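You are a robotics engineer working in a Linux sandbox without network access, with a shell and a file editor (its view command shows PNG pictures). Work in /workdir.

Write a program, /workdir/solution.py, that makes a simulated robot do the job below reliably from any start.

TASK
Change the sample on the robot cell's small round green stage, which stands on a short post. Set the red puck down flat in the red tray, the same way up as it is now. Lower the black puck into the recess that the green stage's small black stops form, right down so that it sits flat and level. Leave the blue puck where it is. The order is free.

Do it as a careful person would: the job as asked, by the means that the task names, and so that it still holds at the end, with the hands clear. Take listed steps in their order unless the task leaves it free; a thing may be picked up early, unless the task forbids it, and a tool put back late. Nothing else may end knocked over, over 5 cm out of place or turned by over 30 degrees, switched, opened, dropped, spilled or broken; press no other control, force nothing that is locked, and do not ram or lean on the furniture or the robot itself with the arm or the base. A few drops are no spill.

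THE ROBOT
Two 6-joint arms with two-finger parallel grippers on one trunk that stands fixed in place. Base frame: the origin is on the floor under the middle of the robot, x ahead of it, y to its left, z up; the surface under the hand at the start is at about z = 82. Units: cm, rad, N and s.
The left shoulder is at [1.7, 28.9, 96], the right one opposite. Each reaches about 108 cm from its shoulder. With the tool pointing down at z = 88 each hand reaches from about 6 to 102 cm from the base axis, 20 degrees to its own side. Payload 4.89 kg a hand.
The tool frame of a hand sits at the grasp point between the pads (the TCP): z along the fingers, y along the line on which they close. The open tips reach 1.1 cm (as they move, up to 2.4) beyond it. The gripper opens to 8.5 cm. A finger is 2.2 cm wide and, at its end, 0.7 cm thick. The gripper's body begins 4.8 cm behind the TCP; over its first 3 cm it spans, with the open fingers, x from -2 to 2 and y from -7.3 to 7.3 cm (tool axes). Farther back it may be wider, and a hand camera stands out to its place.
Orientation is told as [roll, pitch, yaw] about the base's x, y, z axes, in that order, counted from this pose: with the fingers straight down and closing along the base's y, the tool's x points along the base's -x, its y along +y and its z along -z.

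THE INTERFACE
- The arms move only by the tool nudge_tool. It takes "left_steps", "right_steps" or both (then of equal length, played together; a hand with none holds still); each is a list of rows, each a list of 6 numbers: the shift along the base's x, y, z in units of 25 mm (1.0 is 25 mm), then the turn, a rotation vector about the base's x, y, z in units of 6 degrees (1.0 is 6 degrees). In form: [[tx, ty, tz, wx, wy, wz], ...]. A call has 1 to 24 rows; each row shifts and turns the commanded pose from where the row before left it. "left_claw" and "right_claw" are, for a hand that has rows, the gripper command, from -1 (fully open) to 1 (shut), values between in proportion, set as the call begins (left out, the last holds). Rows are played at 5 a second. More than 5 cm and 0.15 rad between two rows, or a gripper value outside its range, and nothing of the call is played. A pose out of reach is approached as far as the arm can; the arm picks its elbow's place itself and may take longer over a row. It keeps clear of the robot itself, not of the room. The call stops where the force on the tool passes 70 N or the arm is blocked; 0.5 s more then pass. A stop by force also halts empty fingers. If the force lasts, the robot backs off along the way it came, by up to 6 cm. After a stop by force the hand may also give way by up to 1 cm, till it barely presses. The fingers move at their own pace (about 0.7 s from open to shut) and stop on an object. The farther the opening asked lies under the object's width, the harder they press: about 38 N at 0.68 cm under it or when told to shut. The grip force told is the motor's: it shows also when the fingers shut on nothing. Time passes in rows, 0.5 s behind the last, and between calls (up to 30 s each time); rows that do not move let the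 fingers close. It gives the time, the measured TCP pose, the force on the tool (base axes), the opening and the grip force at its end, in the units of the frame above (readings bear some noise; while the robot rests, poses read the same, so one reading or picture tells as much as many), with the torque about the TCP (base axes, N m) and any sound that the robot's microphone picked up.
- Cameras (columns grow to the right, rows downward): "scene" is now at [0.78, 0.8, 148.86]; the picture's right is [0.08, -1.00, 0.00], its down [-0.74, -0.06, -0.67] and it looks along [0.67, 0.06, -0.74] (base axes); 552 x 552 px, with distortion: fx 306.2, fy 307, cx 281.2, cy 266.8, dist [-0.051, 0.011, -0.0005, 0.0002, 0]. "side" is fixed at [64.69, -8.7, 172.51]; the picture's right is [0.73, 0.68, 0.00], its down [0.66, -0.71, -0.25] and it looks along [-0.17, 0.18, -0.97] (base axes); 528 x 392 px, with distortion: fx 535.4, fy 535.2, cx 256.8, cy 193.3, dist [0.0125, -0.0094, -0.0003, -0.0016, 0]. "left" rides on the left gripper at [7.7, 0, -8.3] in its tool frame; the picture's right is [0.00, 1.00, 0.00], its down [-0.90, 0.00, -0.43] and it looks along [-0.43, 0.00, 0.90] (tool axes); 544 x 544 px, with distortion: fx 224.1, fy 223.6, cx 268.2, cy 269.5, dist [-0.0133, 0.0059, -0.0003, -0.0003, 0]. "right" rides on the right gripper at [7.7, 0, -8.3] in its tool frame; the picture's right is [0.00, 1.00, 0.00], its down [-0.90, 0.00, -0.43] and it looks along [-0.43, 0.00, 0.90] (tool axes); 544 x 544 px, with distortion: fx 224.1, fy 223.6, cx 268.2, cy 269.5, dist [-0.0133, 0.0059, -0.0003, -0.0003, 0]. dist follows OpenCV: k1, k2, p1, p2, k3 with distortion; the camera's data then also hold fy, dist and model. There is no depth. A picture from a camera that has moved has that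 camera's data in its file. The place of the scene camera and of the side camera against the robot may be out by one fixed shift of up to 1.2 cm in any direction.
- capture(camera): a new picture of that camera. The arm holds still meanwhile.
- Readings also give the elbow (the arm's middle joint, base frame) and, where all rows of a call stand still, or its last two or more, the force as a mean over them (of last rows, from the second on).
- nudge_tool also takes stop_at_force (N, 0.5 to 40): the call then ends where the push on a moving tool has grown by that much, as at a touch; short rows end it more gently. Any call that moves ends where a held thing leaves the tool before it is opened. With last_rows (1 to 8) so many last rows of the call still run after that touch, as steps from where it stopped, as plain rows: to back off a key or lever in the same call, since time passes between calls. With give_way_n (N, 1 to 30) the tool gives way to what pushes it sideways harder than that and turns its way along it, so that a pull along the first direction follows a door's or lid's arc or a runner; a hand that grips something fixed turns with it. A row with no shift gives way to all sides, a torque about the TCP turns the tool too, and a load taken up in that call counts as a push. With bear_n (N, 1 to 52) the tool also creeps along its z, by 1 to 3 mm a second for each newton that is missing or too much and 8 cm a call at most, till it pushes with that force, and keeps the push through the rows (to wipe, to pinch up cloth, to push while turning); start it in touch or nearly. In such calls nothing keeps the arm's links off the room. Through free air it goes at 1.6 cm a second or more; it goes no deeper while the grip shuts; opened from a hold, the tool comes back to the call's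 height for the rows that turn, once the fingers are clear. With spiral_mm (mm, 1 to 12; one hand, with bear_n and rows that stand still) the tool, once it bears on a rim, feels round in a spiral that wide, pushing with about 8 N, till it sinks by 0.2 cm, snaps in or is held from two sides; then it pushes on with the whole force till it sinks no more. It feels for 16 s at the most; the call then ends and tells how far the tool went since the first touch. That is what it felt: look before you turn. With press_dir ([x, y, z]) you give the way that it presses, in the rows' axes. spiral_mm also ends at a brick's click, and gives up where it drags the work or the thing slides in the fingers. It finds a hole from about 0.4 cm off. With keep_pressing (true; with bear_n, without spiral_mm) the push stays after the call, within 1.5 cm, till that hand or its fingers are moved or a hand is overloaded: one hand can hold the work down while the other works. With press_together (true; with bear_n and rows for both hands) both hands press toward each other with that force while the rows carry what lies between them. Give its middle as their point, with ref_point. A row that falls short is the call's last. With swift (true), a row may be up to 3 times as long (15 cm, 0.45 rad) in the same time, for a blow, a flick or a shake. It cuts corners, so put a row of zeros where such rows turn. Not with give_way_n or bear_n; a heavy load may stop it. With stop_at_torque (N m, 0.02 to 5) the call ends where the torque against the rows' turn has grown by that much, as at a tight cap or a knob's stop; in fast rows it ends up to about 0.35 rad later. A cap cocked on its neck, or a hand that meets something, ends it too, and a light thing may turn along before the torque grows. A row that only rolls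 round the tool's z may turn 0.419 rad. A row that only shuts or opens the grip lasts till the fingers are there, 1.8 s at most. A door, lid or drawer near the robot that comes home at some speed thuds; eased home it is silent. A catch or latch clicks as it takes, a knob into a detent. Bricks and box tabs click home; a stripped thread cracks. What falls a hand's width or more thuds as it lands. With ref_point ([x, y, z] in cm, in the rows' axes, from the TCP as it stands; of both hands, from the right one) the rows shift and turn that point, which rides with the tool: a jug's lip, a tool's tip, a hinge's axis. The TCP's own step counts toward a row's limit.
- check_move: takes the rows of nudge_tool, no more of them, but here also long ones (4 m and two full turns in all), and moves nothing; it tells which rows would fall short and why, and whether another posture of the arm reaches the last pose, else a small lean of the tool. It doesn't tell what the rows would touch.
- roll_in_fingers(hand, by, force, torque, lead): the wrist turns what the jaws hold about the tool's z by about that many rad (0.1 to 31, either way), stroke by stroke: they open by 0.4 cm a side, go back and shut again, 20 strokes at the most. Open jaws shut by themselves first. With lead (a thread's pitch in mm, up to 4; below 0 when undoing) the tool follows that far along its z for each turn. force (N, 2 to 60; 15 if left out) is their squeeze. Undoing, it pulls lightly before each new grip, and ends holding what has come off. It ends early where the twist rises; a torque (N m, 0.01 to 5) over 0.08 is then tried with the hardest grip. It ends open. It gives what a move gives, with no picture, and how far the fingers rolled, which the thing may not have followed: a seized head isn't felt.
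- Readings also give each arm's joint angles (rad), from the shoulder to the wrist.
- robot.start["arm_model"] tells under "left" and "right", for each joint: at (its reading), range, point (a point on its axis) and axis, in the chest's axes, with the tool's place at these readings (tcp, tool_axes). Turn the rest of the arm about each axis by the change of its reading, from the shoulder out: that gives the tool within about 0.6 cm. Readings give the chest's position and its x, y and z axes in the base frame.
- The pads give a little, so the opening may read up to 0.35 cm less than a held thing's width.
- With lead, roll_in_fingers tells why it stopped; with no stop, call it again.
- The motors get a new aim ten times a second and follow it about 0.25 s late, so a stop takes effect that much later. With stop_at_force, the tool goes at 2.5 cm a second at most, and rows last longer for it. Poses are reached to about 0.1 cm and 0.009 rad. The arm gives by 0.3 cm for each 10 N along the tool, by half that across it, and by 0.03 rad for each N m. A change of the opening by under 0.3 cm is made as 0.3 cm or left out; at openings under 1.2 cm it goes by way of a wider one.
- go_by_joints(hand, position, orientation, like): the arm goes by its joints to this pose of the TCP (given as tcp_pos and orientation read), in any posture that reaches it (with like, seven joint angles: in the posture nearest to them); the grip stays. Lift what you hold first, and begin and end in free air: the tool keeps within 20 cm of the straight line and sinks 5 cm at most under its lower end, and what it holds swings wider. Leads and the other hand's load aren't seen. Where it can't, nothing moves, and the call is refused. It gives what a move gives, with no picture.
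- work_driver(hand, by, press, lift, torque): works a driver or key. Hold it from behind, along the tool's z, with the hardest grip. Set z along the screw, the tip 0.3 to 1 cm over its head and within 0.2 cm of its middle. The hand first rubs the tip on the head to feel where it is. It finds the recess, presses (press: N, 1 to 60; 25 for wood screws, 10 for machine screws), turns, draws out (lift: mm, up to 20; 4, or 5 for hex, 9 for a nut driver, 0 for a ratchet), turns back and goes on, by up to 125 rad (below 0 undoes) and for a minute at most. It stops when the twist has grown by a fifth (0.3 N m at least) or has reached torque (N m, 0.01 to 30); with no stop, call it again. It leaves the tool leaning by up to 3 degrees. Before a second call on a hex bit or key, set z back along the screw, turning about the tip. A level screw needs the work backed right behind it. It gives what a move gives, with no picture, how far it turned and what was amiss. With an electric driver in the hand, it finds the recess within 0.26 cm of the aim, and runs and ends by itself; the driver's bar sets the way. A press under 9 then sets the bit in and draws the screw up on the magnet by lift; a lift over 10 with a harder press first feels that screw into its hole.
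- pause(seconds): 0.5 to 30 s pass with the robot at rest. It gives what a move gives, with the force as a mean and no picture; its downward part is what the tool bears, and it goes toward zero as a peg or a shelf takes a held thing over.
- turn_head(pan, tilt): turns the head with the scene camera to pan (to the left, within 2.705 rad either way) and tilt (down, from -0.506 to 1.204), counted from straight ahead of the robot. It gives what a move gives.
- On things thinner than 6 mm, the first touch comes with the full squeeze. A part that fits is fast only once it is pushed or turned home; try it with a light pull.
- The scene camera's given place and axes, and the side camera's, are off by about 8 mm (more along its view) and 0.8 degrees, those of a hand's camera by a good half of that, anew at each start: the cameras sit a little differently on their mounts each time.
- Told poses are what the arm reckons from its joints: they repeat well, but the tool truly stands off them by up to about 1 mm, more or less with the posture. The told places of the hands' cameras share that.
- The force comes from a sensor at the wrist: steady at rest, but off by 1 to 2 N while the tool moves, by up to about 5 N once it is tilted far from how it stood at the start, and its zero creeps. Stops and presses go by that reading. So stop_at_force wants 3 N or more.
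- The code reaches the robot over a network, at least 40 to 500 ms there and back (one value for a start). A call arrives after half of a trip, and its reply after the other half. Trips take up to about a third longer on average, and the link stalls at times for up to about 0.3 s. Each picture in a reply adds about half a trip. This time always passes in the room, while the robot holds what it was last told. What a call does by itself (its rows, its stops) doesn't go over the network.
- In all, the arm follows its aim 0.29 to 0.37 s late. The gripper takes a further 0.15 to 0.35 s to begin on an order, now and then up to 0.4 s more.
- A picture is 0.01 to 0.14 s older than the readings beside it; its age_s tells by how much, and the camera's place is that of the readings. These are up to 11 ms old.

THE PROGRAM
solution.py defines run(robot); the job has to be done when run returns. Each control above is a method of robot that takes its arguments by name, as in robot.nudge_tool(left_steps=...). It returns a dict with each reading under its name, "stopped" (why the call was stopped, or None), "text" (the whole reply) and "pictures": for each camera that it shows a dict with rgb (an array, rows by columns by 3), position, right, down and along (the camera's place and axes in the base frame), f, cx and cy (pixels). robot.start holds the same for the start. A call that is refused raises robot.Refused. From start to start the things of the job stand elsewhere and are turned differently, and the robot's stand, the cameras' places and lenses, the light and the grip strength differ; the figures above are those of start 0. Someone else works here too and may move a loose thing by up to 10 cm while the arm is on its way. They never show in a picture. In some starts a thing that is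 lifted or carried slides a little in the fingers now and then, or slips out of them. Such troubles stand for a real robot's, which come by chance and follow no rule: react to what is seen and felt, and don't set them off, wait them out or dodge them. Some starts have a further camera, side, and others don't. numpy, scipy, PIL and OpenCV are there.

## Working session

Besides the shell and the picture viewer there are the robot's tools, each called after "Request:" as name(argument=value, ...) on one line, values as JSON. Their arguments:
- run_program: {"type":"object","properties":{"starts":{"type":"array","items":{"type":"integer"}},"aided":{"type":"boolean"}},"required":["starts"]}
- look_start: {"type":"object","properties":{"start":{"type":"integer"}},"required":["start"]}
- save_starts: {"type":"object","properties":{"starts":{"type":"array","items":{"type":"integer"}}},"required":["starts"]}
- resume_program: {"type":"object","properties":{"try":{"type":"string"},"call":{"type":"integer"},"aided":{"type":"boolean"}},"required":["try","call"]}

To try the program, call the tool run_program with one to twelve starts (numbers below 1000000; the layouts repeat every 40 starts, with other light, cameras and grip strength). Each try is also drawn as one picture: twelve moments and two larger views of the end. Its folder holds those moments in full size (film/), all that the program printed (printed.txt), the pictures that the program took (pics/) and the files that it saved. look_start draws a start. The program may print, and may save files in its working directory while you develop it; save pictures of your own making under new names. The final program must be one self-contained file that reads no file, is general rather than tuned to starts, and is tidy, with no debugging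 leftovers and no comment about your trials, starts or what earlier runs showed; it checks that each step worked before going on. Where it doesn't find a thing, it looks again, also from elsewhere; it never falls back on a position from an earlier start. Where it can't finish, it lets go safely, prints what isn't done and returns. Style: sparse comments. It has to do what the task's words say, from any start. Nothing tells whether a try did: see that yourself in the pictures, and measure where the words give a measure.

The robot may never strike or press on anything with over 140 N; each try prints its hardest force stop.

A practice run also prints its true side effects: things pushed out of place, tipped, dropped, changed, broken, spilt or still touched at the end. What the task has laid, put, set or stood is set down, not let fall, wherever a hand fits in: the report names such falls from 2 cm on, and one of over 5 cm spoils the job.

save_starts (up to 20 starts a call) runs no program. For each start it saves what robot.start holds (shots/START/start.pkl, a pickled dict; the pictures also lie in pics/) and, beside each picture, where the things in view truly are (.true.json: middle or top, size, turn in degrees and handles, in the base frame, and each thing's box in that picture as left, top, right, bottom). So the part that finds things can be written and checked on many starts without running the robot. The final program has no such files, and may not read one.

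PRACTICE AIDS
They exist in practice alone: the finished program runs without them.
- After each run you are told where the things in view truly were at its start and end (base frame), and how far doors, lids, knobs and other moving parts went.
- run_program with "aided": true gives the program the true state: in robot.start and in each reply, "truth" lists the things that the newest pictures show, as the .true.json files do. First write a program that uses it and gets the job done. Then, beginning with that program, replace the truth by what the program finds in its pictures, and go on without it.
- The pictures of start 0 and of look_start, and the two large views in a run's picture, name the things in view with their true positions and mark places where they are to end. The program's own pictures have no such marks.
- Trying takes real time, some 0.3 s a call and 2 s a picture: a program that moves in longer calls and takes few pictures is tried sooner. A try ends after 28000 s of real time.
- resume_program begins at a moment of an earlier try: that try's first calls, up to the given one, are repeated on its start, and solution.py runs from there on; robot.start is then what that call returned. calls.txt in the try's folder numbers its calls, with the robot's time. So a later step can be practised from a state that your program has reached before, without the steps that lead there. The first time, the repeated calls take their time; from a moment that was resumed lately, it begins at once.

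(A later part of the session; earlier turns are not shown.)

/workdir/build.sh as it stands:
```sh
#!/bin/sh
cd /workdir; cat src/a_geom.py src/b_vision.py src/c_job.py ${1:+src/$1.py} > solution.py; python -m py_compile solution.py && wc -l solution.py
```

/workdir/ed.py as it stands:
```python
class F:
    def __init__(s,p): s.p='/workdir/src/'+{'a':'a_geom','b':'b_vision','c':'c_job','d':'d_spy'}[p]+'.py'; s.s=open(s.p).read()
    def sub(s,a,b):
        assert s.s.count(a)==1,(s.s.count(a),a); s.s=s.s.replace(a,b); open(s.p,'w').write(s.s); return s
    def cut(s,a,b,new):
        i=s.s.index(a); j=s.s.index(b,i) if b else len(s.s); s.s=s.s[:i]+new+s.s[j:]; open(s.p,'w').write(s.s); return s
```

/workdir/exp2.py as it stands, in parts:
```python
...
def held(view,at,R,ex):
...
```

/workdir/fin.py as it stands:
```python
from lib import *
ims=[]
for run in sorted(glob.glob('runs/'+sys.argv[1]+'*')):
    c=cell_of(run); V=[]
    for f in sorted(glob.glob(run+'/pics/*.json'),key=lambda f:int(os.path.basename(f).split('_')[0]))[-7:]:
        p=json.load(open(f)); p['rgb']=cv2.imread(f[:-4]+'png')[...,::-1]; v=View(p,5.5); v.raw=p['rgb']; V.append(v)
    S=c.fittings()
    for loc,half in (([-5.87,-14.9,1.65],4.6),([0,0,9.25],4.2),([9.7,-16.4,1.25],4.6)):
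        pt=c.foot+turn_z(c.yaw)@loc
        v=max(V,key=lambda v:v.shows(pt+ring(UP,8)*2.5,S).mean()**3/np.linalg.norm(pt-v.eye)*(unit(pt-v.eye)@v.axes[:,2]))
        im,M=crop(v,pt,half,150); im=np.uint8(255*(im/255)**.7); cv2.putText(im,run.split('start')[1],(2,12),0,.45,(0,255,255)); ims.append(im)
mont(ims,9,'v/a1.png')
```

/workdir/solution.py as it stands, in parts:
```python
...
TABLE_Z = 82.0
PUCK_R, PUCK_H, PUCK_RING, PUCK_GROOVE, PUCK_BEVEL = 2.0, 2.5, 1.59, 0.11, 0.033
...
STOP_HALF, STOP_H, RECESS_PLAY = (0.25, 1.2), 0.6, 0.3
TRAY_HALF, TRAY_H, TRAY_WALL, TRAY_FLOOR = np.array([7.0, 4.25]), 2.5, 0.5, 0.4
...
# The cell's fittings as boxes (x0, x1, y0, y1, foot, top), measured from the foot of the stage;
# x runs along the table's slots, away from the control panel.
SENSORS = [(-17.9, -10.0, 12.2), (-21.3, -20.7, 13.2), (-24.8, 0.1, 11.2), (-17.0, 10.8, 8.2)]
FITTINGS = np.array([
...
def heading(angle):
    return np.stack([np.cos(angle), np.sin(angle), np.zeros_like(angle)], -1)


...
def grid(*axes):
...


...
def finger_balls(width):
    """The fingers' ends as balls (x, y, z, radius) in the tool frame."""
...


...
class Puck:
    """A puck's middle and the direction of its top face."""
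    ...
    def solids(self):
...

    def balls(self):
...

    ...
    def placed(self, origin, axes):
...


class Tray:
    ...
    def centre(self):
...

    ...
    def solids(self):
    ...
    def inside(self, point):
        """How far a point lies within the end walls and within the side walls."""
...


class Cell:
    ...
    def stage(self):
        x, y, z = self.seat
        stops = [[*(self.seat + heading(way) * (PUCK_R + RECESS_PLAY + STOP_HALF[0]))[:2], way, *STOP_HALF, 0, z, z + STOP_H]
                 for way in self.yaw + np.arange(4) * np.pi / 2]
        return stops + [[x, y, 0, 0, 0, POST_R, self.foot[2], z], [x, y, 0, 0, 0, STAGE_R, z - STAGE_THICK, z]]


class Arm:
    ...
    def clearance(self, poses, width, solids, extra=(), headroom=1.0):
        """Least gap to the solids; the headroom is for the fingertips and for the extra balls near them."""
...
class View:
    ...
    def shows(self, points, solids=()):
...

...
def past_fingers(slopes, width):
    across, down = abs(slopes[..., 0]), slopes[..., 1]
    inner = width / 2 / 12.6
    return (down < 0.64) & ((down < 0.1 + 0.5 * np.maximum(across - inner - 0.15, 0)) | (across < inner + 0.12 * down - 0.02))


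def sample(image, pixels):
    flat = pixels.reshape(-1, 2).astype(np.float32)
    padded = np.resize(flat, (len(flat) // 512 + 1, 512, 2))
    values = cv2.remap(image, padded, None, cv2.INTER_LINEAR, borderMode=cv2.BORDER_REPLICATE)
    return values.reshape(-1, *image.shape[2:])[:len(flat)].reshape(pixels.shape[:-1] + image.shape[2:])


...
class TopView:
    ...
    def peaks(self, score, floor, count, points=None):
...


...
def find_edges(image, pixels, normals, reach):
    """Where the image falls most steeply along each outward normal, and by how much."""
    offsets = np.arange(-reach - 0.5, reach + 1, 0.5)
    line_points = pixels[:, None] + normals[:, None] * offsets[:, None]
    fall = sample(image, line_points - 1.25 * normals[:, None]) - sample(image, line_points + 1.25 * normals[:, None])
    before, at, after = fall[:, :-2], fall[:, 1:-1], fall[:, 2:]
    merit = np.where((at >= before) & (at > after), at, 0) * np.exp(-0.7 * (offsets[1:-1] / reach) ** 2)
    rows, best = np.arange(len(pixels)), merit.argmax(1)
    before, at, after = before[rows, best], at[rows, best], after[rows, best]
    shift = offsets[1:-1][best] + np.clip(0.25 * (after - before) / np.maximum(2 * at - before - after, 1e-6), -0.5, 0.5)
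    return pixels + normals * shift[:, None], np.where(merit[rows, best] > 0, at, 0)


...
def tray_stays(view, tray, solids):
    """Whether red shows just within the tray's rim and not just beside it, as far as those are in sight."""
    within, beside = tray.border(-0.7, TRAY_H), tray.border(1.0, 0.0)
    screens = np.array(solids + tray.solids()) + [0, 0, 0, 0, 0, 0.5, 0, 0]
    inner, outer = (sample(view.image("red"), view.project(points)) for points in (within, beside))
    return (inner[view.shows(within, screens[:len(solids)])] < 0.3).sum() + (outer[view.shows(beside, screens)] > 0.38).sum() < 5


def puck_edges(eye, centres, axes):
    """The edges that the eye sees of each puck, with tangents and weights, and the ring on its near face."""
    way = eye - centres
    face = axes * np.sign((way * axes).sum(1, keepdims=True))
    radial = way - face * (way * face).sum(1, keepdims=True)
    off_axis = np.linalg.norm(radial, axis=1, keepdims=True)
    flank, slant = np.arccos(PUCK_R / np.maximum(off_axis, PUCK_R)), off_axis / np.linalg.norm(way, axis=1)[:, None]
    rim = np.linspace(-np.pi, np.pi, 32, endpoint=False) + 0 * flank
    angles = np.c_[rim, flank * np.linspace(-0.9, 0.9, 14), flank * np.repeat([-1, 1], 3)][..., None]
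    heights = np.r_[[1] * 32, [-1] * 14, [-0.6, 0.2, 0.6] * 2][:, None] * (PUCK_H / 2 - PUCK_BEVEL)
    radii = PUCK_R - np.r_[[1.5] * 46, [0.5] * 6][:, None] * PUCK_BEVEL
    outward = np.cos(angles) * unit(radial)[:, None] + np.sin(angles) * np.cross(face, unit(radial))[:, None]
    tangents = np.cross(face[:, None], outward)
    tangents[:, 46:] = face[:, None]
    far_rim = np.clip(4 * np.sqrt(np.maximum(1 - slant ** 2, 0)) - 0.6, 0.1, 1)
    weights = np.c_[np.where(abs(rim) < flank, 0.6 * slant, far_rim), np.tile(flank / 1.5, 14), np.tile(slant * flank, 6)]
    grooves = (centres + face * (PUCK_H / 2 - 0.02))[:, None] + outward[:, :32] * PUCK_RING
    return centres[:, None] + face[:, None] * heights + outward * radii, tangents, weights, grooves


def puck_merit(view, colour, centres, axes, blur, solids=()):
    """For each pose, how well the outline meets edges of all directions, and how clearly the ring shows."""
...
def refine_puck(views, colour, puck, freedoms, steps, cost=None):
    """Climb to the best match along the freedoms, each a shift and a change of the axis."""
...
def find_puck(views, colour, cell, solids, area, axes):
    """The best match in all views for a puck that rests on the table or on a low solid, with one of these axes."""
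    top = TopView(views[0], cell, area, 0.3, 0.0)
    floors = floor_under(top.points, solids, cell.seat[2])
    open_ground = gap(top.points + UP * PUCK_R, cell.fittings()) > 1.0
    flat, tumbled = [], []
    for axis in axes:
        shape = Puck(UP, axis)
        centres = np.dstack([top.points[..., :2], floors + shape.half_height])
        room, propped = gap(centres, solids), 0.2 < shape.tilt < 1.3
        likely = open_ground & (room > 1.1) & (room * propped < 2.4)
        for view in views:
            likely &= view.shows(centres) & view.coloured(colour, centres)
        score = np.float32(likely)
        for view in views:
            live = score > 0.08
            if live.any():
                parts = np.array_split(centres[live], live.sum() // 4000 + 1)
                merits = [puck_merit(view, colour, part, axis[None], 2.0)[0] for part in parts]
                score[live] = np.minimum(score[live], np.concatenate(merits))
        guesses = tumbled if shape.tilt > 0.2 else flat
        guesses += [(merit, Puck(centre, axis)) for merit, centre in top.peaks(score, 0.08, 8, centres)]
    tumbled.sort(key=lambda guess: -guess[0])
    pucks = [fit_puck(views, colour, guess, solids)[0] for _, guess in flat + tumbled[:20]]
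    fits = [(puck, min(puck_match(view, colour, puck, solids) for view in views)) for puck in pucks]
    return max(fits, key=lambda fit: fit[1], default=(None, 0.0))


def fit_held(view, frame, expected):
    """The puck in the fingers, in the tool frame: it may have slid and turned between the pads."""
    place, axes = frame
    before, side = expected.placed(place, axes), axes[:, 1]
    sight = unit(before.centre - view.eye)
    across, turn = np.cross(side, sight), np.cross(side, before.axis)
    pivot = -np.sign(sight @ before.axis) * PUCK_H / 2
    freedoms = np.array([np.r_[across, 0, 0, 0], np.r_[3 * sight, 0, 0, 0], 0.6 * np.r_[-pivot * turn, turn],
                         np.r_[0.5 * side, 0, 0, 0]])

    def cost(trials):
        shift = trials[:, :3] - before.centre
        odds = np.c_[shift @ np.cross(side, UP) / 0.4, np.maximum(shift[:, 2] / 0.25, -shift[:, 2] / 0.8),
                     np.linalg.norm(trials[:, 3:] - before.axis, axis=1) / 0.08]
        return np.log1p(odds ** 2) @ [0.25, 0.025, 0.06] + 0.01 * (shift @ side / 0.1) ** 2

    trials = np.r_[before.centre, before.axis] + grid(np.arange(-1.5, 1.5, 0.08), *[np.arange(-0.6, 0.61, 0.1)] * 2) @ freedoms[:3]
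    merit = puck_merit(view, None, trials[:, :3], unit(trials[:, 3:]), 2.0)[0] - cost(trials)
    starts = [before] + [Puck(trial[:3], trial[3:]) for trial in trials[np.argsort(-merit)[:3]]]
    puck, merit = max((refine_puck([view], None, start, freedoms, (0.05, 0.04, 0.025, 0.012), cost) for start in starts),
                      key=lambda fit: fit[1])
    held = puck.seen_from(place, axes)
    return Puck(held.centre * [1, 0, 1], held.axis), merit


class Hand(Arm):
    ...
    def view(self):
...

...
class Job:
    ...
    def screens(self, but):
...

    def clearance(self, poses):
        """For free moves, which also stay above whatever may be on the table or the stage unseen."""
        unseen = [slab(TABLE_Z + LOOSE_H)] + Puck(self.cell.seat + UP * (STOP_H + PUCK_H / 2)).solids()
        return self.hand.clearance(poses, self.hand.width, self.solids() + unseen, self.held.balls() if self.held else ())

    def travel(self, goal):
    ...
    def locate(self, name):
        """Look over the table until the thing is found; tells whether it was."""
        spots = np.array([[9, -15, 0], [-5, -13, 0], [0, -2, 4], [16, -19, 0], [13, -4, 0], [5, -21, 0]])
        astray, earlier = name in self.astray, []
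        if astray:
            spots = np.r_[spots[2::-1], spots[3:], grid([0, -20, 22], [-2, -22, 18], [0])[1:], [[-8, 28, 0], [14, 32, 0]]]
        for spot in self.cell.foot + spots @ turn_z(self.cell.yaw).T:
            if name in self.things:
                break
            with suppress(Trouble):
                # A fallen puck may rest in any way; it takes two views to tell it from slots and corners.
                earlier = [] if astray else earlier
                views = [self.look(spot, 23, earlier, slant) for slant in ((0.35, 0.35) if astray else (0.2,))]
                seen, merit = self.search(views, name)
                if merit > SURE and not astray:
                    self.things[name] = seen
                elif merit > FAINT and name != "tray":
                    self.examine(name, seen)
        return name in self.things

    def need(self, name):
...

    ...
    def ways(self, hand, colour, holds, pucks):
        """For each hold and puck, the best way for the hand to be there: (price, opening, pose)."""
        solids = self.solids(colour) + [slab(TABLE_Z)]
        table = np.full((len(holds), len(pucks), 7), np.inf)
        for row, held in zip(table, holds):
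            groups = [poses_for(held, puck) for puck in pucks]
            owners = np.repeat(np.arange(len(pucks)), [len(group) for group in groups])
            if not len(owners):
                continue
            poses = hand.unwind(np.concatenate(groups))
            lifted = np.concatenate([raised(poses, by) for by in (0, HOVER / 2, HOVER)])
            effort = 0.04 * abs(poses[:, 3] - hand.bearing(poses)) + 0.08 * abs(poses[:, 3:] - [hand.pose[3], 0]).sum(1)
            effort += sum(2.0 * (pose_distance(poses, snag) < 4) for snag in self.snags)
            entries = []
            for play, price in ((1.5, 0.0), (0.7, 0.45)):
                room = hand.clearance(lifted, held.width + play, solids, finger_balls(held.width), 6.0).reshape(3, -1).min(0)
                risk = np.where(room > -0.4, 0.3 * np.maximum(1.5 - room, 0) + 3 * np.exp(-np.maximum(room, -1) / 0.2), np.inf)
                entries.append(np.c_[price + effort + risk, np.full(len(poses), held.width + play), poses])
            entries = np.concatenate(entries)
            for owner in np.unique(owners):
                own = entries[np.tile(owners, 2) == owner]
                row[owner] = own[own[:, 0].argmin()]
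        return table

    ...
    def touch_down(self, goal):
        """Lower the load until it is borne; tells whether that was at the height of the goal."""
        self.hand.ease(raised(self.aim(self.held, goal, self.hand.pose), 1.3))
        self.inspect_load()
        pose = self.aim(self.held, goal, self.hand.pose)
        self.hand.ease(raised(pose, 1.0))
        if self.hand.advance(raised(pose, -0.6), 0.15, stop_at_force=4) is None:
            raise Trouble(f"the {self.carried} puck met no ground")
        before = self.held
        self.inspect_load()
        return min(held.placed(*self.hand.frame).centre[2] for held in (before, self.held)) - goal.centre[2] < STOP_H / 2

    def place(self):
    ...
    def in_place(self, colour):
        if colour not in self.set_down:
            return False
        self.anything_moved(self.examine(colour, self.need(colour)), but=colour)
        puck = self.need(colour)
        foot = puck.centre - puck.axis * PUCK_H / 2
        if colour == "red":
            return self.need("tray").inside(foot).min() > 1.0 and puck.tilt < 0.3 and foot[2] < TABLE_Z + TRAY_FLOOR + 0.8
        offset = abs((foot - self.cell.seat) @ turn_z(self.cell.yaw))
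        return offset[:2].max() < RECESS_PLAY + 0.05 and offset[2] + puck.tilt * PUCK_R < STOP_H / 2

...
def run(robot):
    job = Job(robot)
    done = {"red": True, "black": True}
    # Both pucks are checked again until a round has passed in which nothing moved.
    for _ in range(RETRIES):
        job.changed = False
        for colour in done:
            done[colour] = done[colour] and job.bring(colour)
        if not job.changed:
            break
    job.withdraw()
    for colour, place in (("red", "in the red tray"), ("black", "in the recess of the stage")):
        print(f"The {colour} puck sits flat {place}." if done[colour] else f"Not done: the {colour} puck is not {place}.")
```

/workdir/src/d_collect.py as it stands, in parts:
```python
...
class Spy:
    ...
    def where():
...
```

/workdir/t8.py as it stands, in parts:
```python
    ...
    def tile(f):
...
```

```bash
cd /workdir && cat > e.py <<'E'
from ed import F
a=F('a')
a.sub('away from the control panel.\n','away from the control panel. A sensor is a plate, a post and a head.\n')
a.cut('        stops = [[*(self.seat','                 for way in self.yaw','''        out = PUCK_R + RECESS_PLAY + STOP_HALF[0]
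        stops = [[*(self.seat + heading(way) * out)[:2], way, *STOP_HALF, 0, z, z + STOP_H]
''')
b=F('b')
b.cut('    return (down < 0.64) &','\n\n\ndef sample','''    above, between = down < 0.1 + 0.5 * np.maximum(across - inner - 0.15, 0), across < inner + 0.12 * down - 0.02
    return (down < 0.64) & (above | between)''')
b.cut('    shift = offsets[1:-1][best] +','    return pixels + normals * shift','''    peak = 0.25 * (after - before) / np.maximum(2 * at - before - after, 1e-6)
    shift = offsets[1:-1][best] + np.clip(peak, -0.5, 0.5)
''')
b.cut('    return (inner[view.shows(within','\n\n\ndef puck_edges','''    missing, stray = inner[view.shows(within, screens[:len(solids)])] < 0.3, outer[view.shows(beside, screens)] > 0.38
    return missing.sum() + stray.sum() < 5''')
b.cut('    weights = np.c_[np.where(abs(rim)','    grooves = (centres','''    face_rim = np.where(abs(rim) < flank, 0.6 * slant, far_rim)
    weights = np.c_[face_rim, np.tile(flank / 1.5, 14), np.tile(slant * flank, 6)]
''')
b.cut('    trials = np.r_[before.centre, before.axis] + grid','    merit = puck_merit(view, None','''    moves = grid(np.arange(-1.5, 1.5, 0.08), *[np.arange(-0.6, 0.61, 0.1)] * 2) @ freedoms[:3]
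    trials = np.r_[before.centre, before.axis] + moves
''')
b.cut('    puck, merit = max((refine_puck([view], None','    held = puck.seen_from','''    fits = [refine_puck([view], None, start, freedoms, (0.05, 0.04, 0.025, 0.012), cost) for start in starts]
    puck, merit = max(fits, key=lambda fit: fit[1])
''')
b.cut('        guesses = tumbled if shape.tilt','    tumbled.sort(','''        guesses = [(merit, Puck(centre, axis)) for merit, centre in top.peaks(score, 0.08, 8, centres)]
        (tumbled if shape.tilt > 0.2 else flat).extend(guesses)
''')
c=F('c')
c.sub('''        return self.hand.clearance(poses, self.hand.width, self.solids() + unseen, self.held.balls() if self.held else ())
''','''        load = self.held.balls() if self.held else ()
        return self.hand.clearance(poses, self.hand.width, self.solids() + unseen, load)
''')
c.sub('''            spots = np.r_[spots[2::-1], spots[3:], grid([0, -20, 22], [-2, -22, 18], [0])[1:], [[-8, 28, 0], [14, 32, 0]]]
''','''            outskirts = np.r_[grid([0, -20, 22], [-2, -22, 18], [0])[1:], [[-8, 28, 0], [14, 32, 0]]]
            spots = np.r_[spots[2::-1], spots[3:], outskirts]
''')
c.cut('                room = hand.clearance(lifted, held.width + play','                entries.append(','''                room = hand.clearance(lifted, held.width + play, solids, finger_balls(held.width), 6.0)
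                room = np.maximum(room.reshape(3, -1).min(0), -1)
                risk = np.where(room > -0.4, 0.3 * np.maximum(1.5 - room, 0) + 3 * np.exp(-room / 0.2), np.inf)
''')
c.sub('''        return min(held.placed(*self.hand.frame).centre[2] for held in (before, self.held)) - goal.centre[2] < STOP_H / 2
''','''        height = min(held.placed(*self.hand.frame).centre[2] for held in (before, self.held))
        return height - goal.centre[2] < STOP_H / 2
''')
c.sub('''            return self.need("tray").inside(foot).min() > 1.0 and puck.tilt < 0.3 and foot[2] < TABLE_Z + TRAY_FLOOR + 0.8
''','''            upright = puck.tilt < 0.3 and foot[2] < TABLE_Z + TRAY_FLOOR + 0.8
            return upright and self.need("tray").inside(foot).min() > 1.0
''')
c.sub('''        print(f"The {colour} puck sits flat {place}." if done[colour] else f"Not done: the {colour} puck is not {place}.")
''','''        if done[colour]:
            print(f"The {colour} puck sits flat {place}.")
        else:
            print(f"Not done: the {colour} puck is not {place}.")
''')
E
python e.py; ./build.sh; awk 'length>120' solution.py | wc -l; md5sum solution.py
```

```text
1441 solution.py
0
1a241cf6bc00e7c83af0c9ea5f2f0308  solution.py
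```

Request:
run_program(starts=[1012,1013,1015,1018,1020,1023,1028,1029,1031,1033,1035,1039])

```text
start 1012: the program ran to its end; ended at 186 s after 94 calls; force stops 0; side effects: none; picture: runs/032_start1012/film.png
truly, at the start (base frame, cm): round workpiece middle [78.0, -3.6, 91.2], turned 4.0 degrees; reject tray top [73.3, -18.9, 82.4], turned 94.0 degrees; round workpiece middle [88.8, -10.5, 83.2], turned -131.0 degrees; first cell pick-up nest top [78.0, -3.6, 90.0], turned 4.0 degrees; first cell motors button middle [40.2, 8.2, 76.5], slid to -0.0 (shut 0.0, open 0.4); first cell teach button middle [40.6, 2.7, 76.5], slid to -0.0 (shut 0.0, open 0.4); first cell jog minus button middle [31.4, 18.1, 76.5], slid to -0.0 (shut 0.0, open 0.4); first cell jog plus button middle [31.8, 13.1, 76.5], slid to -0.0 (shut 0.0, open 0.4); first cell axis switch middle [30.4, 25.0, 77.1], turned to 0.0 degrees (shut 0.0, open 120.0); first cell home button middle [32.2, 7.6, 76.5], slid to -0.0 (shut 0.0, open 0.4)
truly, at the end (base frame, cm): round workpiece middle [73.1, -19.0, 83.6], turned -26.0 degrees; reject tray top [73.3, -18.9, 82.4], turned 94.0 degrees; round workpiece middle [78.0, -3.6, 91.2], turned -121.0 degrees; first cell pick-up nest top [78.0, -3.6, 90.0], turned 4.0 degrees
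truly, parts that move: first cell motors button slides from 0 (shut) to 4 (open) mm: -0 at the start, -0 to -0 on the way, -0 at the end; first cell teach button slides from 0 (shut) to 4 (open) mm: -0 at the start, -0 to -0 on the way, -0 at the end; first cell jog minus button slides from 0 (shut) to 4 (open) mm: -0 at the start, -0 to -0 on the way, -0 at the end; first cell jog plus button slides from 0 (shut) to 4 (open) mm: -0 at the start, -0 to -0 on the way, -0 at the end; first cell axis switch turns from 0 (shut) to 120 (open) degrees: 0 at the start, 0 to 0 on the way, 0 at the end; first cell home button slides from 0 (shut) to 4 (open) mm: -0 at the start, -0 to -0 on the way, -0 at the end; first robot wrist turns from -100 (shut) to 30 (open) degrees: 0 at the start, 0 to 0 on the way, 0 at the end; first robot turret turns from -70 (shut) to 70 (open) degrees: 0 at the start, 0 to 0 on the way, 0 at the end
The red puck sits flat in the red tray.
The black puck sits flat in the recess of the stage.

start 1013: the program ran to its end; ended at 175 s after 81 calls; force stops 0; side effects: none; picture: runs/032_start1013/film.png
truly, at the start (base frame, cm): round workpiece middle [73.7, 16.2, 91.2], turned 3.0 degrees; reject tray top [68.6, 1.1, 82.4], turned 93.0 degrees; round workpiece middle [90.6, -6.0, 83.2], turned -36.0 degrees; first cell pick-up nest top [73.7, 16.2, 90.0], turned 3.0 degrees; reject tray middle [68.6, 1.1, 83.2], turned 93.0 degrees; first cell motors button middle [36.1, 28.9, 76.5], slid to -0.0 (shut 0.0, open 0.4); first cell teach button middle [36.4, 23.4, 76.5], slid to -0.0 (shut 0.0, open 0.4); first cell master button middle [39.1, 15.3, 76.5], slid to -0.0 (shut 0.0, open 0.4); first cell emergency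 stop middle [32.8, 14.9, 78.8], slid to 0.0 (shut 0.0, open 1.0); first robot wrist middle [83.8, 38.4, 143.0], turned to 0.0 degrees (shut -100.0, open 30.0); first cell home button middle [28.1, 28.5, 76.5], slid to -0.0 (shut 0.0, open 0.4); first cell jog plus button middle [27.8, 34.0, 76.5], slid to -0.0 (shut 0.0, open 0.4); first cell start button middle [28.4, 23.0, 76.5], slid to -0.0 (shut 0.0, open 0.4)
truly, at the end (base frame, cm): round workpiece middle [68.5, 1.1, 83.6], turned -37.0 degrees; reject tray top [68.6, 1.1, 82.4], turned 93.0 degrees; round workpiece middle [73.6, 16.2, 91.2], turned -37.0 degrees; first cell pick-up nest top [73.7, 16.2, 90.0], turned 3.0 degrees
truly, parts that move: first cell motors button slides from 0 (shut) to 4 (open) mm: -0 at the start, -0 to -0 on the way, -0 at the end; first cell teach button slides from 0 (shut) to 4 (open) mm: -0 at the start, -0 to -0 on the way, -0 at the end; first cell master button slides from 0 (shut) to 4 (open) mm: -0 at the start, -0 to -0 on the way, -0 at the end; first cell emergency stop slides from 0 (shut) to 10 (open) mm: 0 at the start, 0 to 0 on the way, 0 at the end; first robot wrist turns from -100 (shut) to 30 (open) degrees: 0 at the start, 0 to 0 on the way, 0 at the end; first cell home button slides from 0 (shut) to 4 (open) mm: -0 at the start, -0 to -0 on the way, -0 at the end; first cell jog plus button slides from 0 (shut) to 4 (open) mm: -0 at the start, -0 to -0 on the way, -0 at the end; first cell start button slides from 0 (shut) to 4 (open) mm: -0 at the start, -0 to -0 on the way, -0 at the end
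The red puck sits flat in the red tray.
The black puck sits flat in the recess of the stage.

start 1015: the program ran to its end; ended at 158 s after 75 calls; force stops 0; side effects: none; picture: runs/032_start1015/film.png
truly, at the start (base frame, cm): round workpiece middle [76.8, 5.0, 91.2], turned 6.0 degrees; reject tray top [72.7, -10.5, 82.4], turned 96.0 degrees; round workpiece middle [91.2, -0.1, 83.2], turned -160.0 degrees; first cell pick-up nest top [76.8, 5.0, 90.0], turned 6.0 degrees; reject tray middle [72.7, -10.5, 83.2], turned 96.0 degrees; first cell motors button middle [38.6, 15.4, 76.5], slid to -0.0 (shut 0.0, open 0.4); first cell teach button middle [39.2, 9.9, 76.5], slid to -0.0 (shut 0.0, open 0.4); first cell jog plus button middle [30.0, 20.0, 76.5], slid to -0.0 (shut 0.0, open 0.4); first cell jog minus button middle [29.4, 24.9, 76.5], slid to -0.0 (shut 0.0, open 0.4); first cell home button middle [30.6, 14.5, 76.5], slid to -0.0 (shut 0.0, open 0.4); first cell master button middle [42.4, 1.9, 76.5], slid to -0.0 (shut 0.0, open 0.4); first cell emergency stop middle [36.1, 1.2, 78.8], slid to 0.0 (shut 0.0, open 1.0); first cell axis switch middle [28.2, 31.8, 77.1], turned to 0.0 degrees (shut 0.0, open 120.0); first cell start button middle [31.2, 9.0, 76.5], slid to -0.0 (shut 0.0, open 0.4)
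truly, at the end (base frame, cm): round workpiece middle [72.8, -10.5, 83.6], turned 87.0 degrees; reject tray top [72.7, -10.5, 82.4], turned 96.0 degrees; round workpiece middle [76.7, 4.9, 91.2], turned -161.0 degrees; first cell pick-up nest top [76.8, 5.0, 90.0], turned 6.0 degrees
truly, parts that move: first cell motors button slides from 0 (shut) to 4 (open) mm: -0 at the start, -0 to -0 on the way, -0 at the end; first cell teach button slides from 0 (shut) to 4 (open) mm: -0 at the start, -0 to -0 on the way, -0 at the end; first cell jog plus button slides from 0 (shut) to 4 (open) mm: -0 at the start, -0 to -0 on the way, -0 at the end; first cell jog minus button slides from 0 (shut) to 4 (open) mm: -0 at the start, -0 to -0 on the way, -0 at the end; first cell home button slides from 0 (shut) to 4 (open) mm: -0 at the start, -0 to -0 on the way, -0 at the end; first cell master button slides from 0 (shut) to 4 (open) mm: -0 at the start, -0 to -0 on the way, -0 at the end; first cell emergency stop slides from 0 (shut) to 10 (open) mm: 0 at the start, 0 to 0 on the way, 0 at the end; first cell axis switch turns from 0 (shut) to 120 (open) degrees: 0 at the start, 0 to 0 on the way, 0 at the end
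The red puck sits flat in the red tray.
The black puck sits flat in the recess of the stage.

start 1018: the program ran to its end; ended at 164 s after 79 calls; force stops 0; side effects: none; picture: runs/032_start1018/film.png
truly, at the start (base frame, cm): round workpiece middle [76.3, -1.9, 91.2], turned 3.0 degrees; reject tray top [71.3, -17.1, 82.4], turned 93.0 degrees; round workpiece middle [84.9, -11.1, 83.2], turned -59.0 degrees; first cell pick-up nest top [76.3, -1.9, 90.0], turned 3.0 degrees; first robot wrist middle [86.2, 20.4, 143.0], turned to 0.0 degrees (shut -100.0, open 30.0); first cell motors button middle [38.6, 10.5, 76.5], slid to -0.0 (shut 0.0, open 0.4)
truly, at the end (base frame, cm): round workpiece middle [71.3, -17.1, 83.6], turned 74.0 degrees; reject tray top [71.3, -17.1, 82.4], turned 93.0 degrees; round workpiece middle [76.2, -1.8, 91.2], turned -51.0 degrees; first cell pick-up nest top [76.3, -1.9, 90.0], turned 3.0 degrees
truly, parts that move: first robot wrist turns from -100 (shut) to 30 (open) degrees: 0 at the start, 0 to 0 on the way, 0 at the end; first cell motors button slides from 0 (shut) to 4 (open) mm: -0 at the start, -0 to -0 on the way, -0 at the end; first robot turret turns from -70 (shut) to 70 (open) degrees: 0 at the start, 0 to 0 on the way, 0 at the end; first cell master button slides from 0 (shut) to 4 (open) mm: -0 at the start, -0 to -0 on the way, -0 at the end; first cell teach button slides from 0 (shut) to 4 (open) mm: -0 at the start, -0 to -0 on the way, -0 at the end; first cell emergency stop slides from 0 (shut) to 10 (open) mm: 0 at the start, 0 to 0 on the way, 0 at the end; first cell start button slides from 0 (shut) to 4 (open) mm: -0 at the start, -0 to -0 on the way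, -0 at the end; first cell jog plus button slides from 0 (shut) to 4 (open) mm: -0 at the start, -0 to -0 on the way, -0 at the end
The red puck sits flat in the red tray.
The black puck sits flat in the recess of the stage.

start 1020: the program ran to its end; ended at 149 s after 78 calls; force stops 0; side effects: none; picture: runs/032_start1020/film.png
truly, at the start (base frame, cm): round workpiece middle [70.3, -2.7, 91.2], turned -4.0 degrees; reject tray top [63.4, -17.2, 82.4], turned 86.0 degrees; round workpiece middle [71.8, -15.3, 83.2], turned -100.0 degrees; first cell pick-up nest top [70.3, -2.7, 90.0], turned -4.0 degrees; reject tray middle [63.4, -17.2, 83.2], turned 86.0 degrees; round workpiece middle [78.8, -19.8, 83.2], turned 21.0 degrees; first robot wrist middle [83.1, 18.0, 143.0], turned to 0.0 degrees (shut -100.0, open 30.0)
truly, at the end (base frame, cm): round workpiece middle [63.4, -17.3, 83.6], turned -45.0 degrees; reject tray top [63.4, -17.2, 82.4], turned 86.0 degrees; round workpiece middle [70.3, -2.8, 91.2], turned -99.0 degrees; first cell pick-up nest top [70.3, -2.7, 90.0], turned -4.0 degrees
truly, parts that move: first robot wrist turns from -100 (shut) to 30 (open) degrees: 0 at the start, 0 to 0 on the way, 0 at the end; first robot turret turns from -70 (shut) to 70 (open) degrees: 0 at the start, 0 to 0 on the way, 0 at the end; first cell master button slides from 0 (shut) to 4 (open) mm: -0 at the start, -0 to -0 on the way, -0 at the end; first cell teach button slides from 0 (shut) to 4 (open) mm: -0 at the start, -0 to -0 on the way, -0 at the end; first cell emergency stop slides from 0 (shut) to 10 (open) mm: 0 at the start, 0 to 0 on the way, 0 at the end; first cell motors button slides from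 0 (shut) to 4 (open) mm: -0 at the start, -0 to -0 on the way, -0 at the end; first cell start button slides from 0 (shut) to 4 (open) mm: -0 at the start, -0 to -0 on the way, -0 at the end; first cell jog plus button slides from 0 (shut) to 4 (open) mm: -0 at the start, -0 to -0 on the way, -0 at the end
The red puck sits flat in the red tray.
The black puck sits flat in the recess of the stage.

start 1023: the program ran to its end; ended at 169 s after 76 calls; force stops 0; side effects: none; picture: runs/032_start1023/film.png
truly, at the start (base frame, cm): round workpiece middle [70.7, -3.4, 91.2], turned -1.0 degrees; reject tray top [64.7, -18.2, 82.4], turned 89.0 degrees; round workpiece middle [77.7, -12.8, 83.2], turned -133.0 degrees; first cell pick-up nest top [70.7, -3.4, 90.0], turned -1.0 degrees; reject tray middle [64.7, -18.2, 83.2], turned 89.0 degrees
truly, at the end (base frame, cm): round workpiece middle [64.7, -18.3, 83.6], turned 69.0 degrees; reject tray top [64.7, -18.2, 82.4], turned 89.0 degrees; round workpiece middle [70.7, -3.4, 91.2], turned -133.0 degrees; first cell pick-up nest top [70.7, -3.4, 90.0], turned -1.0 degrees
truly, parts that move: first robot wrist turns from -100 (shut) to 30 (open) degrees: 0 at the start, 0 to 0 on the way, 0 at the end; first robot turret turns from -70 (shut) to 70 (open) degrees: 0 at the start, 0 to 0 on the way, 0 at the end; first cell master button slides from 0 (shut) to 4 (open) mm: -0 at the start, -0 to -0 on the way, -0 at the end; first cell teach button slides from 0 (shut) to 4 (open) mm: -0 at the start, -0 to -0 on the way, -0 at the end; first cell emergency stop slides from 0 (shut) to 10 (open) mm: 0 at the start, 0 to 0 on the way, 0 at the end; first cell motors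 button slides from 0 (shut) to 4 (open) mm: -0 at the start, -0 to -0 on the way, -0 at the end
The red puck sits flat in the red tray.
The black puck sits flat in the recess of the stage.

start 1028: the program ran to its end; ended at 229 s after 106 calls; force stops 0; side effects: none; picture: runs/032_start1028/film.png
truly, at the start (base frame, cm): round workpiece middle [71.1, 5.1, 91.2], turned 2.0 degrees; reject tray top [65.8, -10.0, 82.4], turned 92.0 degrees; round workpiece middle [85.3, -17.6, 83.2], turned -138.0 degrees; first cell pick-up nest top [71.1, 5.1, 90.0], turned 2.0 degrees; reject tray middle [65.8, -10.0, 83.2], turned 92.0 degrees; first robot wrist middle [81.7, 27.1, 143.0], turned to 0.0 degrees (shut -100.0, open 30.0)
truly, at the end (base frame, cm): round workpiece middle [65.7, -10.1, 83.6], turned -36.0 degrees; reject tray top [65.8, -10.0, 82.4], turned 92.0 degrees; round workpiece middle [71.2, 5.1, 91.2], turned -129.0 degrees; first cell pick-up nest top [71.1, 5.1, 90.0], turned 2.0 degrees
truly, parts that move: first robot wrist turns from -100 (shut) to 30 (open) degrees: 0 at the start, 0 to 0 on the way, 0 at the end; first robot turret turns from -70 (shut) to 70 (open) degrees: 0 at the start, 0 to 0 on the way, 0 at the end; first cell master button slides from 0 (shut) to 4 (open) mm: -0 at the start, -0 to -0 on the way, -0 at the end; first cell teach button slides from 0 (shut) to 4 (open) mm: -0 at the start, -0 to -0 on the way, -0 at the end; first cell emergency stop slides from 0 (shut) to 10 (open) mm: 0 at the start, 0 to 0 on the way, 0 at the end; first cell motors button slides from 0 (shut) to 4 (open) mm: -0 at the start, -0 to -0 on the way, -0 at the end
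Starting over with the red puck: the left hand did not arrive: stopped in row 8 (left hand): the held thing left the tool.
The red puck sits flat in the red tray.
The black puck sits flat in the recess of the stage.

start 1029: the program ran to its end; ended at 140 s after 75 calls; force stops 0; side effects: none; picture: runs/032_start1029/film.png
truly, at the start (base frame, cm): round workpiece middle [72.3, -7.4, 91.2], turned -5.0 degrees; reject tray top [65.0, -21.7, 82.4], turned 85.0 degrees; round workpiece middle [84.4, -16.9, 83.2], turned 19.0 degrees; first cell pick-up nest top [72.3, -7.4, 90.0], turned -5.0 degrees; reject tray middle [65.0, -21.7, 83.2], turned 85.0 degrees; first cell motors button middle [36.9, 10.6, 76.5], slid to -0.0 (shut 0.0, open 0.4); first cell teach button middle [36.4, 5.2, 76.5], slid to -0.0 (shut 0.0, open 0.4); first cell emergency stop middle [31.7, -2.7, 78.8], slid to 0.0 (shut 0.0, open 1.0); round workpiece middle [80.3, -24.6, 83.2], turned 20.0 degrees
truly, at the end (base frame, cm): round workpiece middle [64.8, -18.7, 83.6], turned -36.0 degrees; reject tray top [65.0, -21.7, 82.4], turned 85.0 degrees; round workpiece middle [72.3, -7.3, 91.2], turned 18.0 degrees; first cell pick-up nest top [72.3, -7.4, 90.0], turned -5.0 degrees
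truly, parts that move: first cell motors button slides from 0 (shut) to 4 (open) mm: -0 at the start, -0 to -0 on the way, -0 at the end; first cell teach button slides from 0 (shut) to 4 (open) mm: -0 at the start, -0 to -0 on the way, -0 at the end; first cell emergency stop slides from 0 (shut) to 10 (open) mm: 0 at the start, 0 to 0 on the way, 0 at the end; first robot wrist turns from -100 (shut) to 30 (open) degrees: 0 at the start, 0 to 0 on the way, 0 at the end; first robot turret turns from -70 (shut) to 70 (open) degrees: 0 at the start, 0 to 0 on the way, 0 at the end; first cell master button slides from 0 (shut) to 4 (open) mm: -0 at the start, -0 to -0 on the way, -0 at the end; first cell jog plus button slides from 0 (shut) to 4 (open) mm: -0 at the start, -0 to -0 on the way, -0 at the end; first cell jog minus button slides from 0 (shut) to 4 (open) mm: -0 at the start, -0 to -0 on the way, -0 at the end
The red puck sits flat in the red tray.
The black puck sits flat in the recess of the stage.

start 1031: the program ran to its end; ended at 173 s after 75 calls; force stops 0; side effects: none; picture: runs/032_start1031/film.png
truly, at the start (base frame, cm): round workpiece middle [75.9, 13.4, 91.2], turned -1.0 degrees; reject tray top [69.7, -1.4, 82.4], turned 89.0 degrees; round workpiece middle [91.7, -10.0, 83.2], turned 60.0 degrees; first cell pick-up nest top [75.9, 13.4, 90.0], turned -1.0 degrees; first cell teach button middle [39.2, 23.2, 76.5], slid to -0.0 (shut 0.0, open 0.4); first cell emergency stop middle [35.0, 15.0, 78.8], slid to 0.0 (shut 0.0, open 1.0); first cell motors button middle [39.3, 28.7, 76.5], slid to -0.0 (shut 0.0, open 0.4); first cell master button middle [41.3, 14.8, 76.5], slid to -0.0 (shut 0.0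, open 0.4); reject tray middle [69.7, -1.4, 83.2], turned 89.0 degrees; first cell start button middle [31.2, 23.4, 76.5], slid to -0.0 (shut 0.0, open 0.4); first cell home button middle [31.3, 28.9, 76.5], slid to -0.0 (shut 0.0, open 0.4); first cell jog plus button middle [31.4, 34.4, 76.5], slid to -0.0 (shut 0.0, open 0.4)
truly, at the end (base frame, cm): round workpiece middle [69.7, -1.4, 83.6], turned -11.0 degrees; reject tray top [69.7, -1.4, 82.4], turned 89.0 degrees; round workpiece middle [75.9, 13.4, 91.2], turned 61.0 degrees; first cell pick-up nest top [75.9, 13.4, 90.0], turned -1.0 degrees
truly, parts that move: first cell teach button slides from 0 (shut) to 4 (open) mm: -0 at the start, -0 to -0 on the way, -0 at the end; first cell emergency stop slides from 0 (shut) to 10 (open) mm: 0 at the start, 0 to 0 on the way, 0 at the end; first cell motors button slides from 0 (shut) to 4 (open) mm: -0 at the start, -0 to -0 on the way, -0 at the end; first cell master button slides from 0 (shut) to 4 (open) mm: -0 at the start, -0 to -0 on the way, -0 at the end; first cell start button slides from 0 (shut) to 4 (open) mm: -0 at the start, -0 to -0 on the way, -0 at the end; first cell home button slides from 0 (shut) to 4 (open) mm: -0 at the start, -0 to -0 on the way, -0 at the end; first cell jog plus button slides from 0 (shut) to 4 (open) mm: -0 at the start, -0 to -0 on the way, -0 at the end; first robot wrist turns from -100 (shut) to 30 (open) degrees: 0 at the start, 0 to 0 on the way, 0 at the end
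The red puck sits flat in the red tray.
The black puck sits flat in the recess of the stage.

start 1033: the program ran to its end; ended at 280 s after 126 calls; force stops 0; side effects: none; picture: runs/032_start1033/film.png
truly, at the start (base frame, cm): round workpiece middle [69.9, 12.3, 91.2], turned -5.0 degrees; reject tray top [62.7, -2.0, 82.4], turned 85.0 degrees; round workpiece middle [74.5, -10.6, 83.2], turned 86.0 degrees; first cell pick-up nest top [69.9, 12.3, 90.0], turned -5.0 degrees; reject tray middle [62.7, -2.0, 83.2], turned 85.0 degrees; round workpiece middle [78.0, -4.9, 83.2], turned 20.0 degrees; first cell master button middle [35.5, 16.1, 76.5], slid to -0.0 (shut 0.0, open 0.4); first robot wrist middle [83.0, 32.8, 143.0], turned to 0.0 degrees (shut -100.0, open 30.0); first cell teach button middle [34.0, 24.6, 76.5], slid to -0.0 (shut 0.0, open 0.4); first cell emergency stop middle [29.3, 16.7, 78.8], slid to 0.0 (shut 0.0, open 1.0); first cell motors button middle [34.5, 30.1, 76.5], slid to -0.0 (shut 0.0, open 0.4)
truly, at the end (base frame, cm): round workpiece middle [62.6, -2.0, 83.6], turned 88.0 degrees; reject tray top [62.7, -2.0, 82.4], turned 85.0 degrees; round workpiece middle [69.9, 12.4, 91.2], turned 86.0 degrees; first cell pick-up nest top [69.9, 12.3, 90.0], turned -5.0 degrees
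truly, parts that move: first cell master button slides from 0 (shut) to 4 (open) mm: -0 at the start, -0 to -0 on the way, -0 at the end; first robot wrist turns from -100 (shut) to 30 (open) degrees: 0 at the start, 0 to 0 on the way, 0 at the end; first cell teach button slides from 0 (shut) to 4 (open) mm: -0 at the start, -0 to -0 on the way, -0 at the end; first cell emergency stop slides from 0 (shut) to 10 (open) mm: 0 at the start, 0 to 0 on the way, 0 at the end; first cell motors button slides from 0 (shut) to 4 (open) mm: -0 at the start, -0 to -0 on the way, -0 at the end; first robot turret turns from -70 (shut) to 70 (open) degrees: 0 at the start, 0 to 0 on the way, 0 at the end; first cell start button slides from 0 (shut) to 4 (open) mm: -0 at the start, -0 to -0 on the way, -0 at the end; first cell home button slides from 0 (shut) to 4 (open) mm: -0 at the start, -0 to -0 on the way, -0 at the end
Starting over with the red puck: the left hand did not arrive: stopped in row 10 (left hand): the force on the tool changed by as much as was asked.
Starting over with the red puck: the left hand did not arrive: stopped in row 11 (left hand): the force on the tool changed by as much as was asked.
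The red puck sits flat in the red tray.
The black puck sits flat in the recess of the stage.

start 1035: the program ran to its end; ended at 844 s after 310 calls; force stops 0; side effects: none; picture: runs/032_start1035/film.png
truly, at the start (base frame, cm): round workpiece middle [71.3, 12.5, 91.2], turned -5.0 degrees; reject tray top [64.2, -1.8, 82.4], turned 85.0 degrees; round workpiece middle [74.0, -11.0, 83.2], turned -30.0 degrees; first cell pick-up nest top [71.3, 12.5, 90.0], turned -5.0 degrees; reject tray middle [64.2, -1.8, 83.2], turned 85.0 degrees; first robot wrist middle [84.4, 33.1, 143.0], turned to 0.0 degrees (shut -100.0, open 30.0)
truly, at the end (base frame, cm): round workpiece middle [63.9, -1.7, 83.6], turned -134.0 degrees; reject tray top [63.9, -1.8, 82.4], turned 87.0 degrees; round workpiece middle [71.4, 12.6, 91.2], turned -22.0 degrees; first cell pick-up nest top [71.3, 12.5, 90.0], turned -5.0 degrees
truly, parts that move: first robot wrist turns from -100 (shut) to 30 (open) degrees: 0 at the start, 0 to 0 on the way, 0 at the end; first robot turret turns from -70 (shut) to 70 (open) degrees: 0 at the start, 0 to 0 on the way, 0 at the end; first cell master button slides from 0 (shut) to 4 (open) mm: -0 at the start, -0 to -0 on the way, -0 at the end; first cell teach button slides from 0 (shut) to 4 (open) mm: -0 at the start, -0 to -0 on the way, -0 at the end; first cell emergency stop slides from 0 (shut) to 10 (open) mm: 0 at the start, 0 to 0 on the way, 0 at the end; first cell motors button slides from 0 (shut) to 4 (open) mm: -0 at the start, -0 to -0 on the way, -0 at the end; first cell start button slides from 0 (shut) to 4 (open) mm: -0 at the start, -0 to -0 on the way, -0 at the end; first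 cell home button slides from 0 (shut) to 4 (open) mm: -0 at the start, -0 to -0 on the way, -0 at the end
Starting over with the red puck: the left hand did not arrive: stopped in row 7 (left hand): the held thing left the tool.
Starting over with the red puck: the left hand did not arrive: stopped in row 6 (left hand): the held thing left the tool.
Starting over with the red puck: the left hand did not arrive: stopped in row 12 (left hand): the held thing left the tool.
Starting over with the red puck: the red puck has left the fingers.
The red puck sits flat in the red tray.
The black puck sits flat in the recess of the stage.

start 1039: the program ran to its end; ended at 165 s after 77 calls; force stops 0; side effects: none; picture: runs/032_start1039/film.png
truly, at the start (base frame, cm): round workpiece middle [71.5, 4.4, 91.2], turned 4.0 degrees; reject tray top [66.6, -10.8, 82.4], turned 94.0 degrees; round workpiece middle [87.7, -18.2, 83.2], turned 128.0 degrees; first cell pick-up nest top [71.5, 4.4, 90.0], turned 4.0 degrees; reject tray middle [66.6, -10.8, 83.2], turned 94.0 degrees; first robot wrist middle [81.4, 26.7, 143.0], turned to 0.0 degrees (shut -100.0, open 30.0); first cell emergency stop middle [30.7, 2.6, 78.8], slid to 0.0 (shut 0.0, open 1.0); first cell master button middle [37.0, 3.0, 76.5], slid to -0.0 (shut 0.0, open 0.4)
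truly, at the end (base frame, cm): round workpiece middle [66.7, -10.9, 83.6], turned 3.0 degrees; reject tray top [66.6, -10.8, 82.4], turned 94.0 degrees; round workpiece middle [71.4, 4.5, 91.2], turned 133.0 degrees; first cell pick-up nest top [71.5, 4.4, 90.0], turned 4.0 degrees
truly, parts that move: first robot wrist turns from -100 (shut) to 30 (open) degrees: 0 at the start, 0 to 0 on the way, 0 at the end; first cell emergency stop slides from 0 (shut) to 10 (open) mm: 0 at the start, 0 to 0 on the way, 0 at the end; first cell master button slides from 0 (shut) to 4 (open) mm: -0 at the start, -0 to -0 on the way, -0 at the end; first cell teach button slides from 0 (shut) to 4 (open) mm: -0 at the start, -0 to -0 on the way, -0 at the end; first cell motors button slides from 0 (shut) to 4 (open) mm: -0 at the start, -0 to -0 on the way, -0 at the end; first robot turret turns from -70 (shut) to 70 (open) degrees: 0 at the start, 0 to 0 on the way, 0 at the end
The red puck sits flat in the red tray.
The black puck sits flat in the recess of the stage.
```

```bash
cd /workdir && cp solution.py good_032.py && python fin.py 032; ls runs/032_start1033/pics | grep png | tr '\n' ' '
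```

```text
000_left.png 000_right.png 000_scene.png 000_side.png 006_left.png 009_left.png 011_left.png 014_left.png 016_left.png 020_left.png 028_left.png 036_left.png 039_left.png 041_left.png 044_left.png 047_left.png 050_left.png 055_left.png 058_left.png 064_left.png 068_left.png 070_left.png 073_left.png 075_left.png 079_left.png 084_left.png 087_left.png 094_left.png 096_left.png 100_left.png 105_left.png 107_left.png 112_left.png 115_left.png 122_left.png 124_left.png 127_left.png 132_left.png 134_left.png 136_left.png 140_left.png 143_left.png 145_left.png 148_left.png 150_left.png 154_left.png 
```

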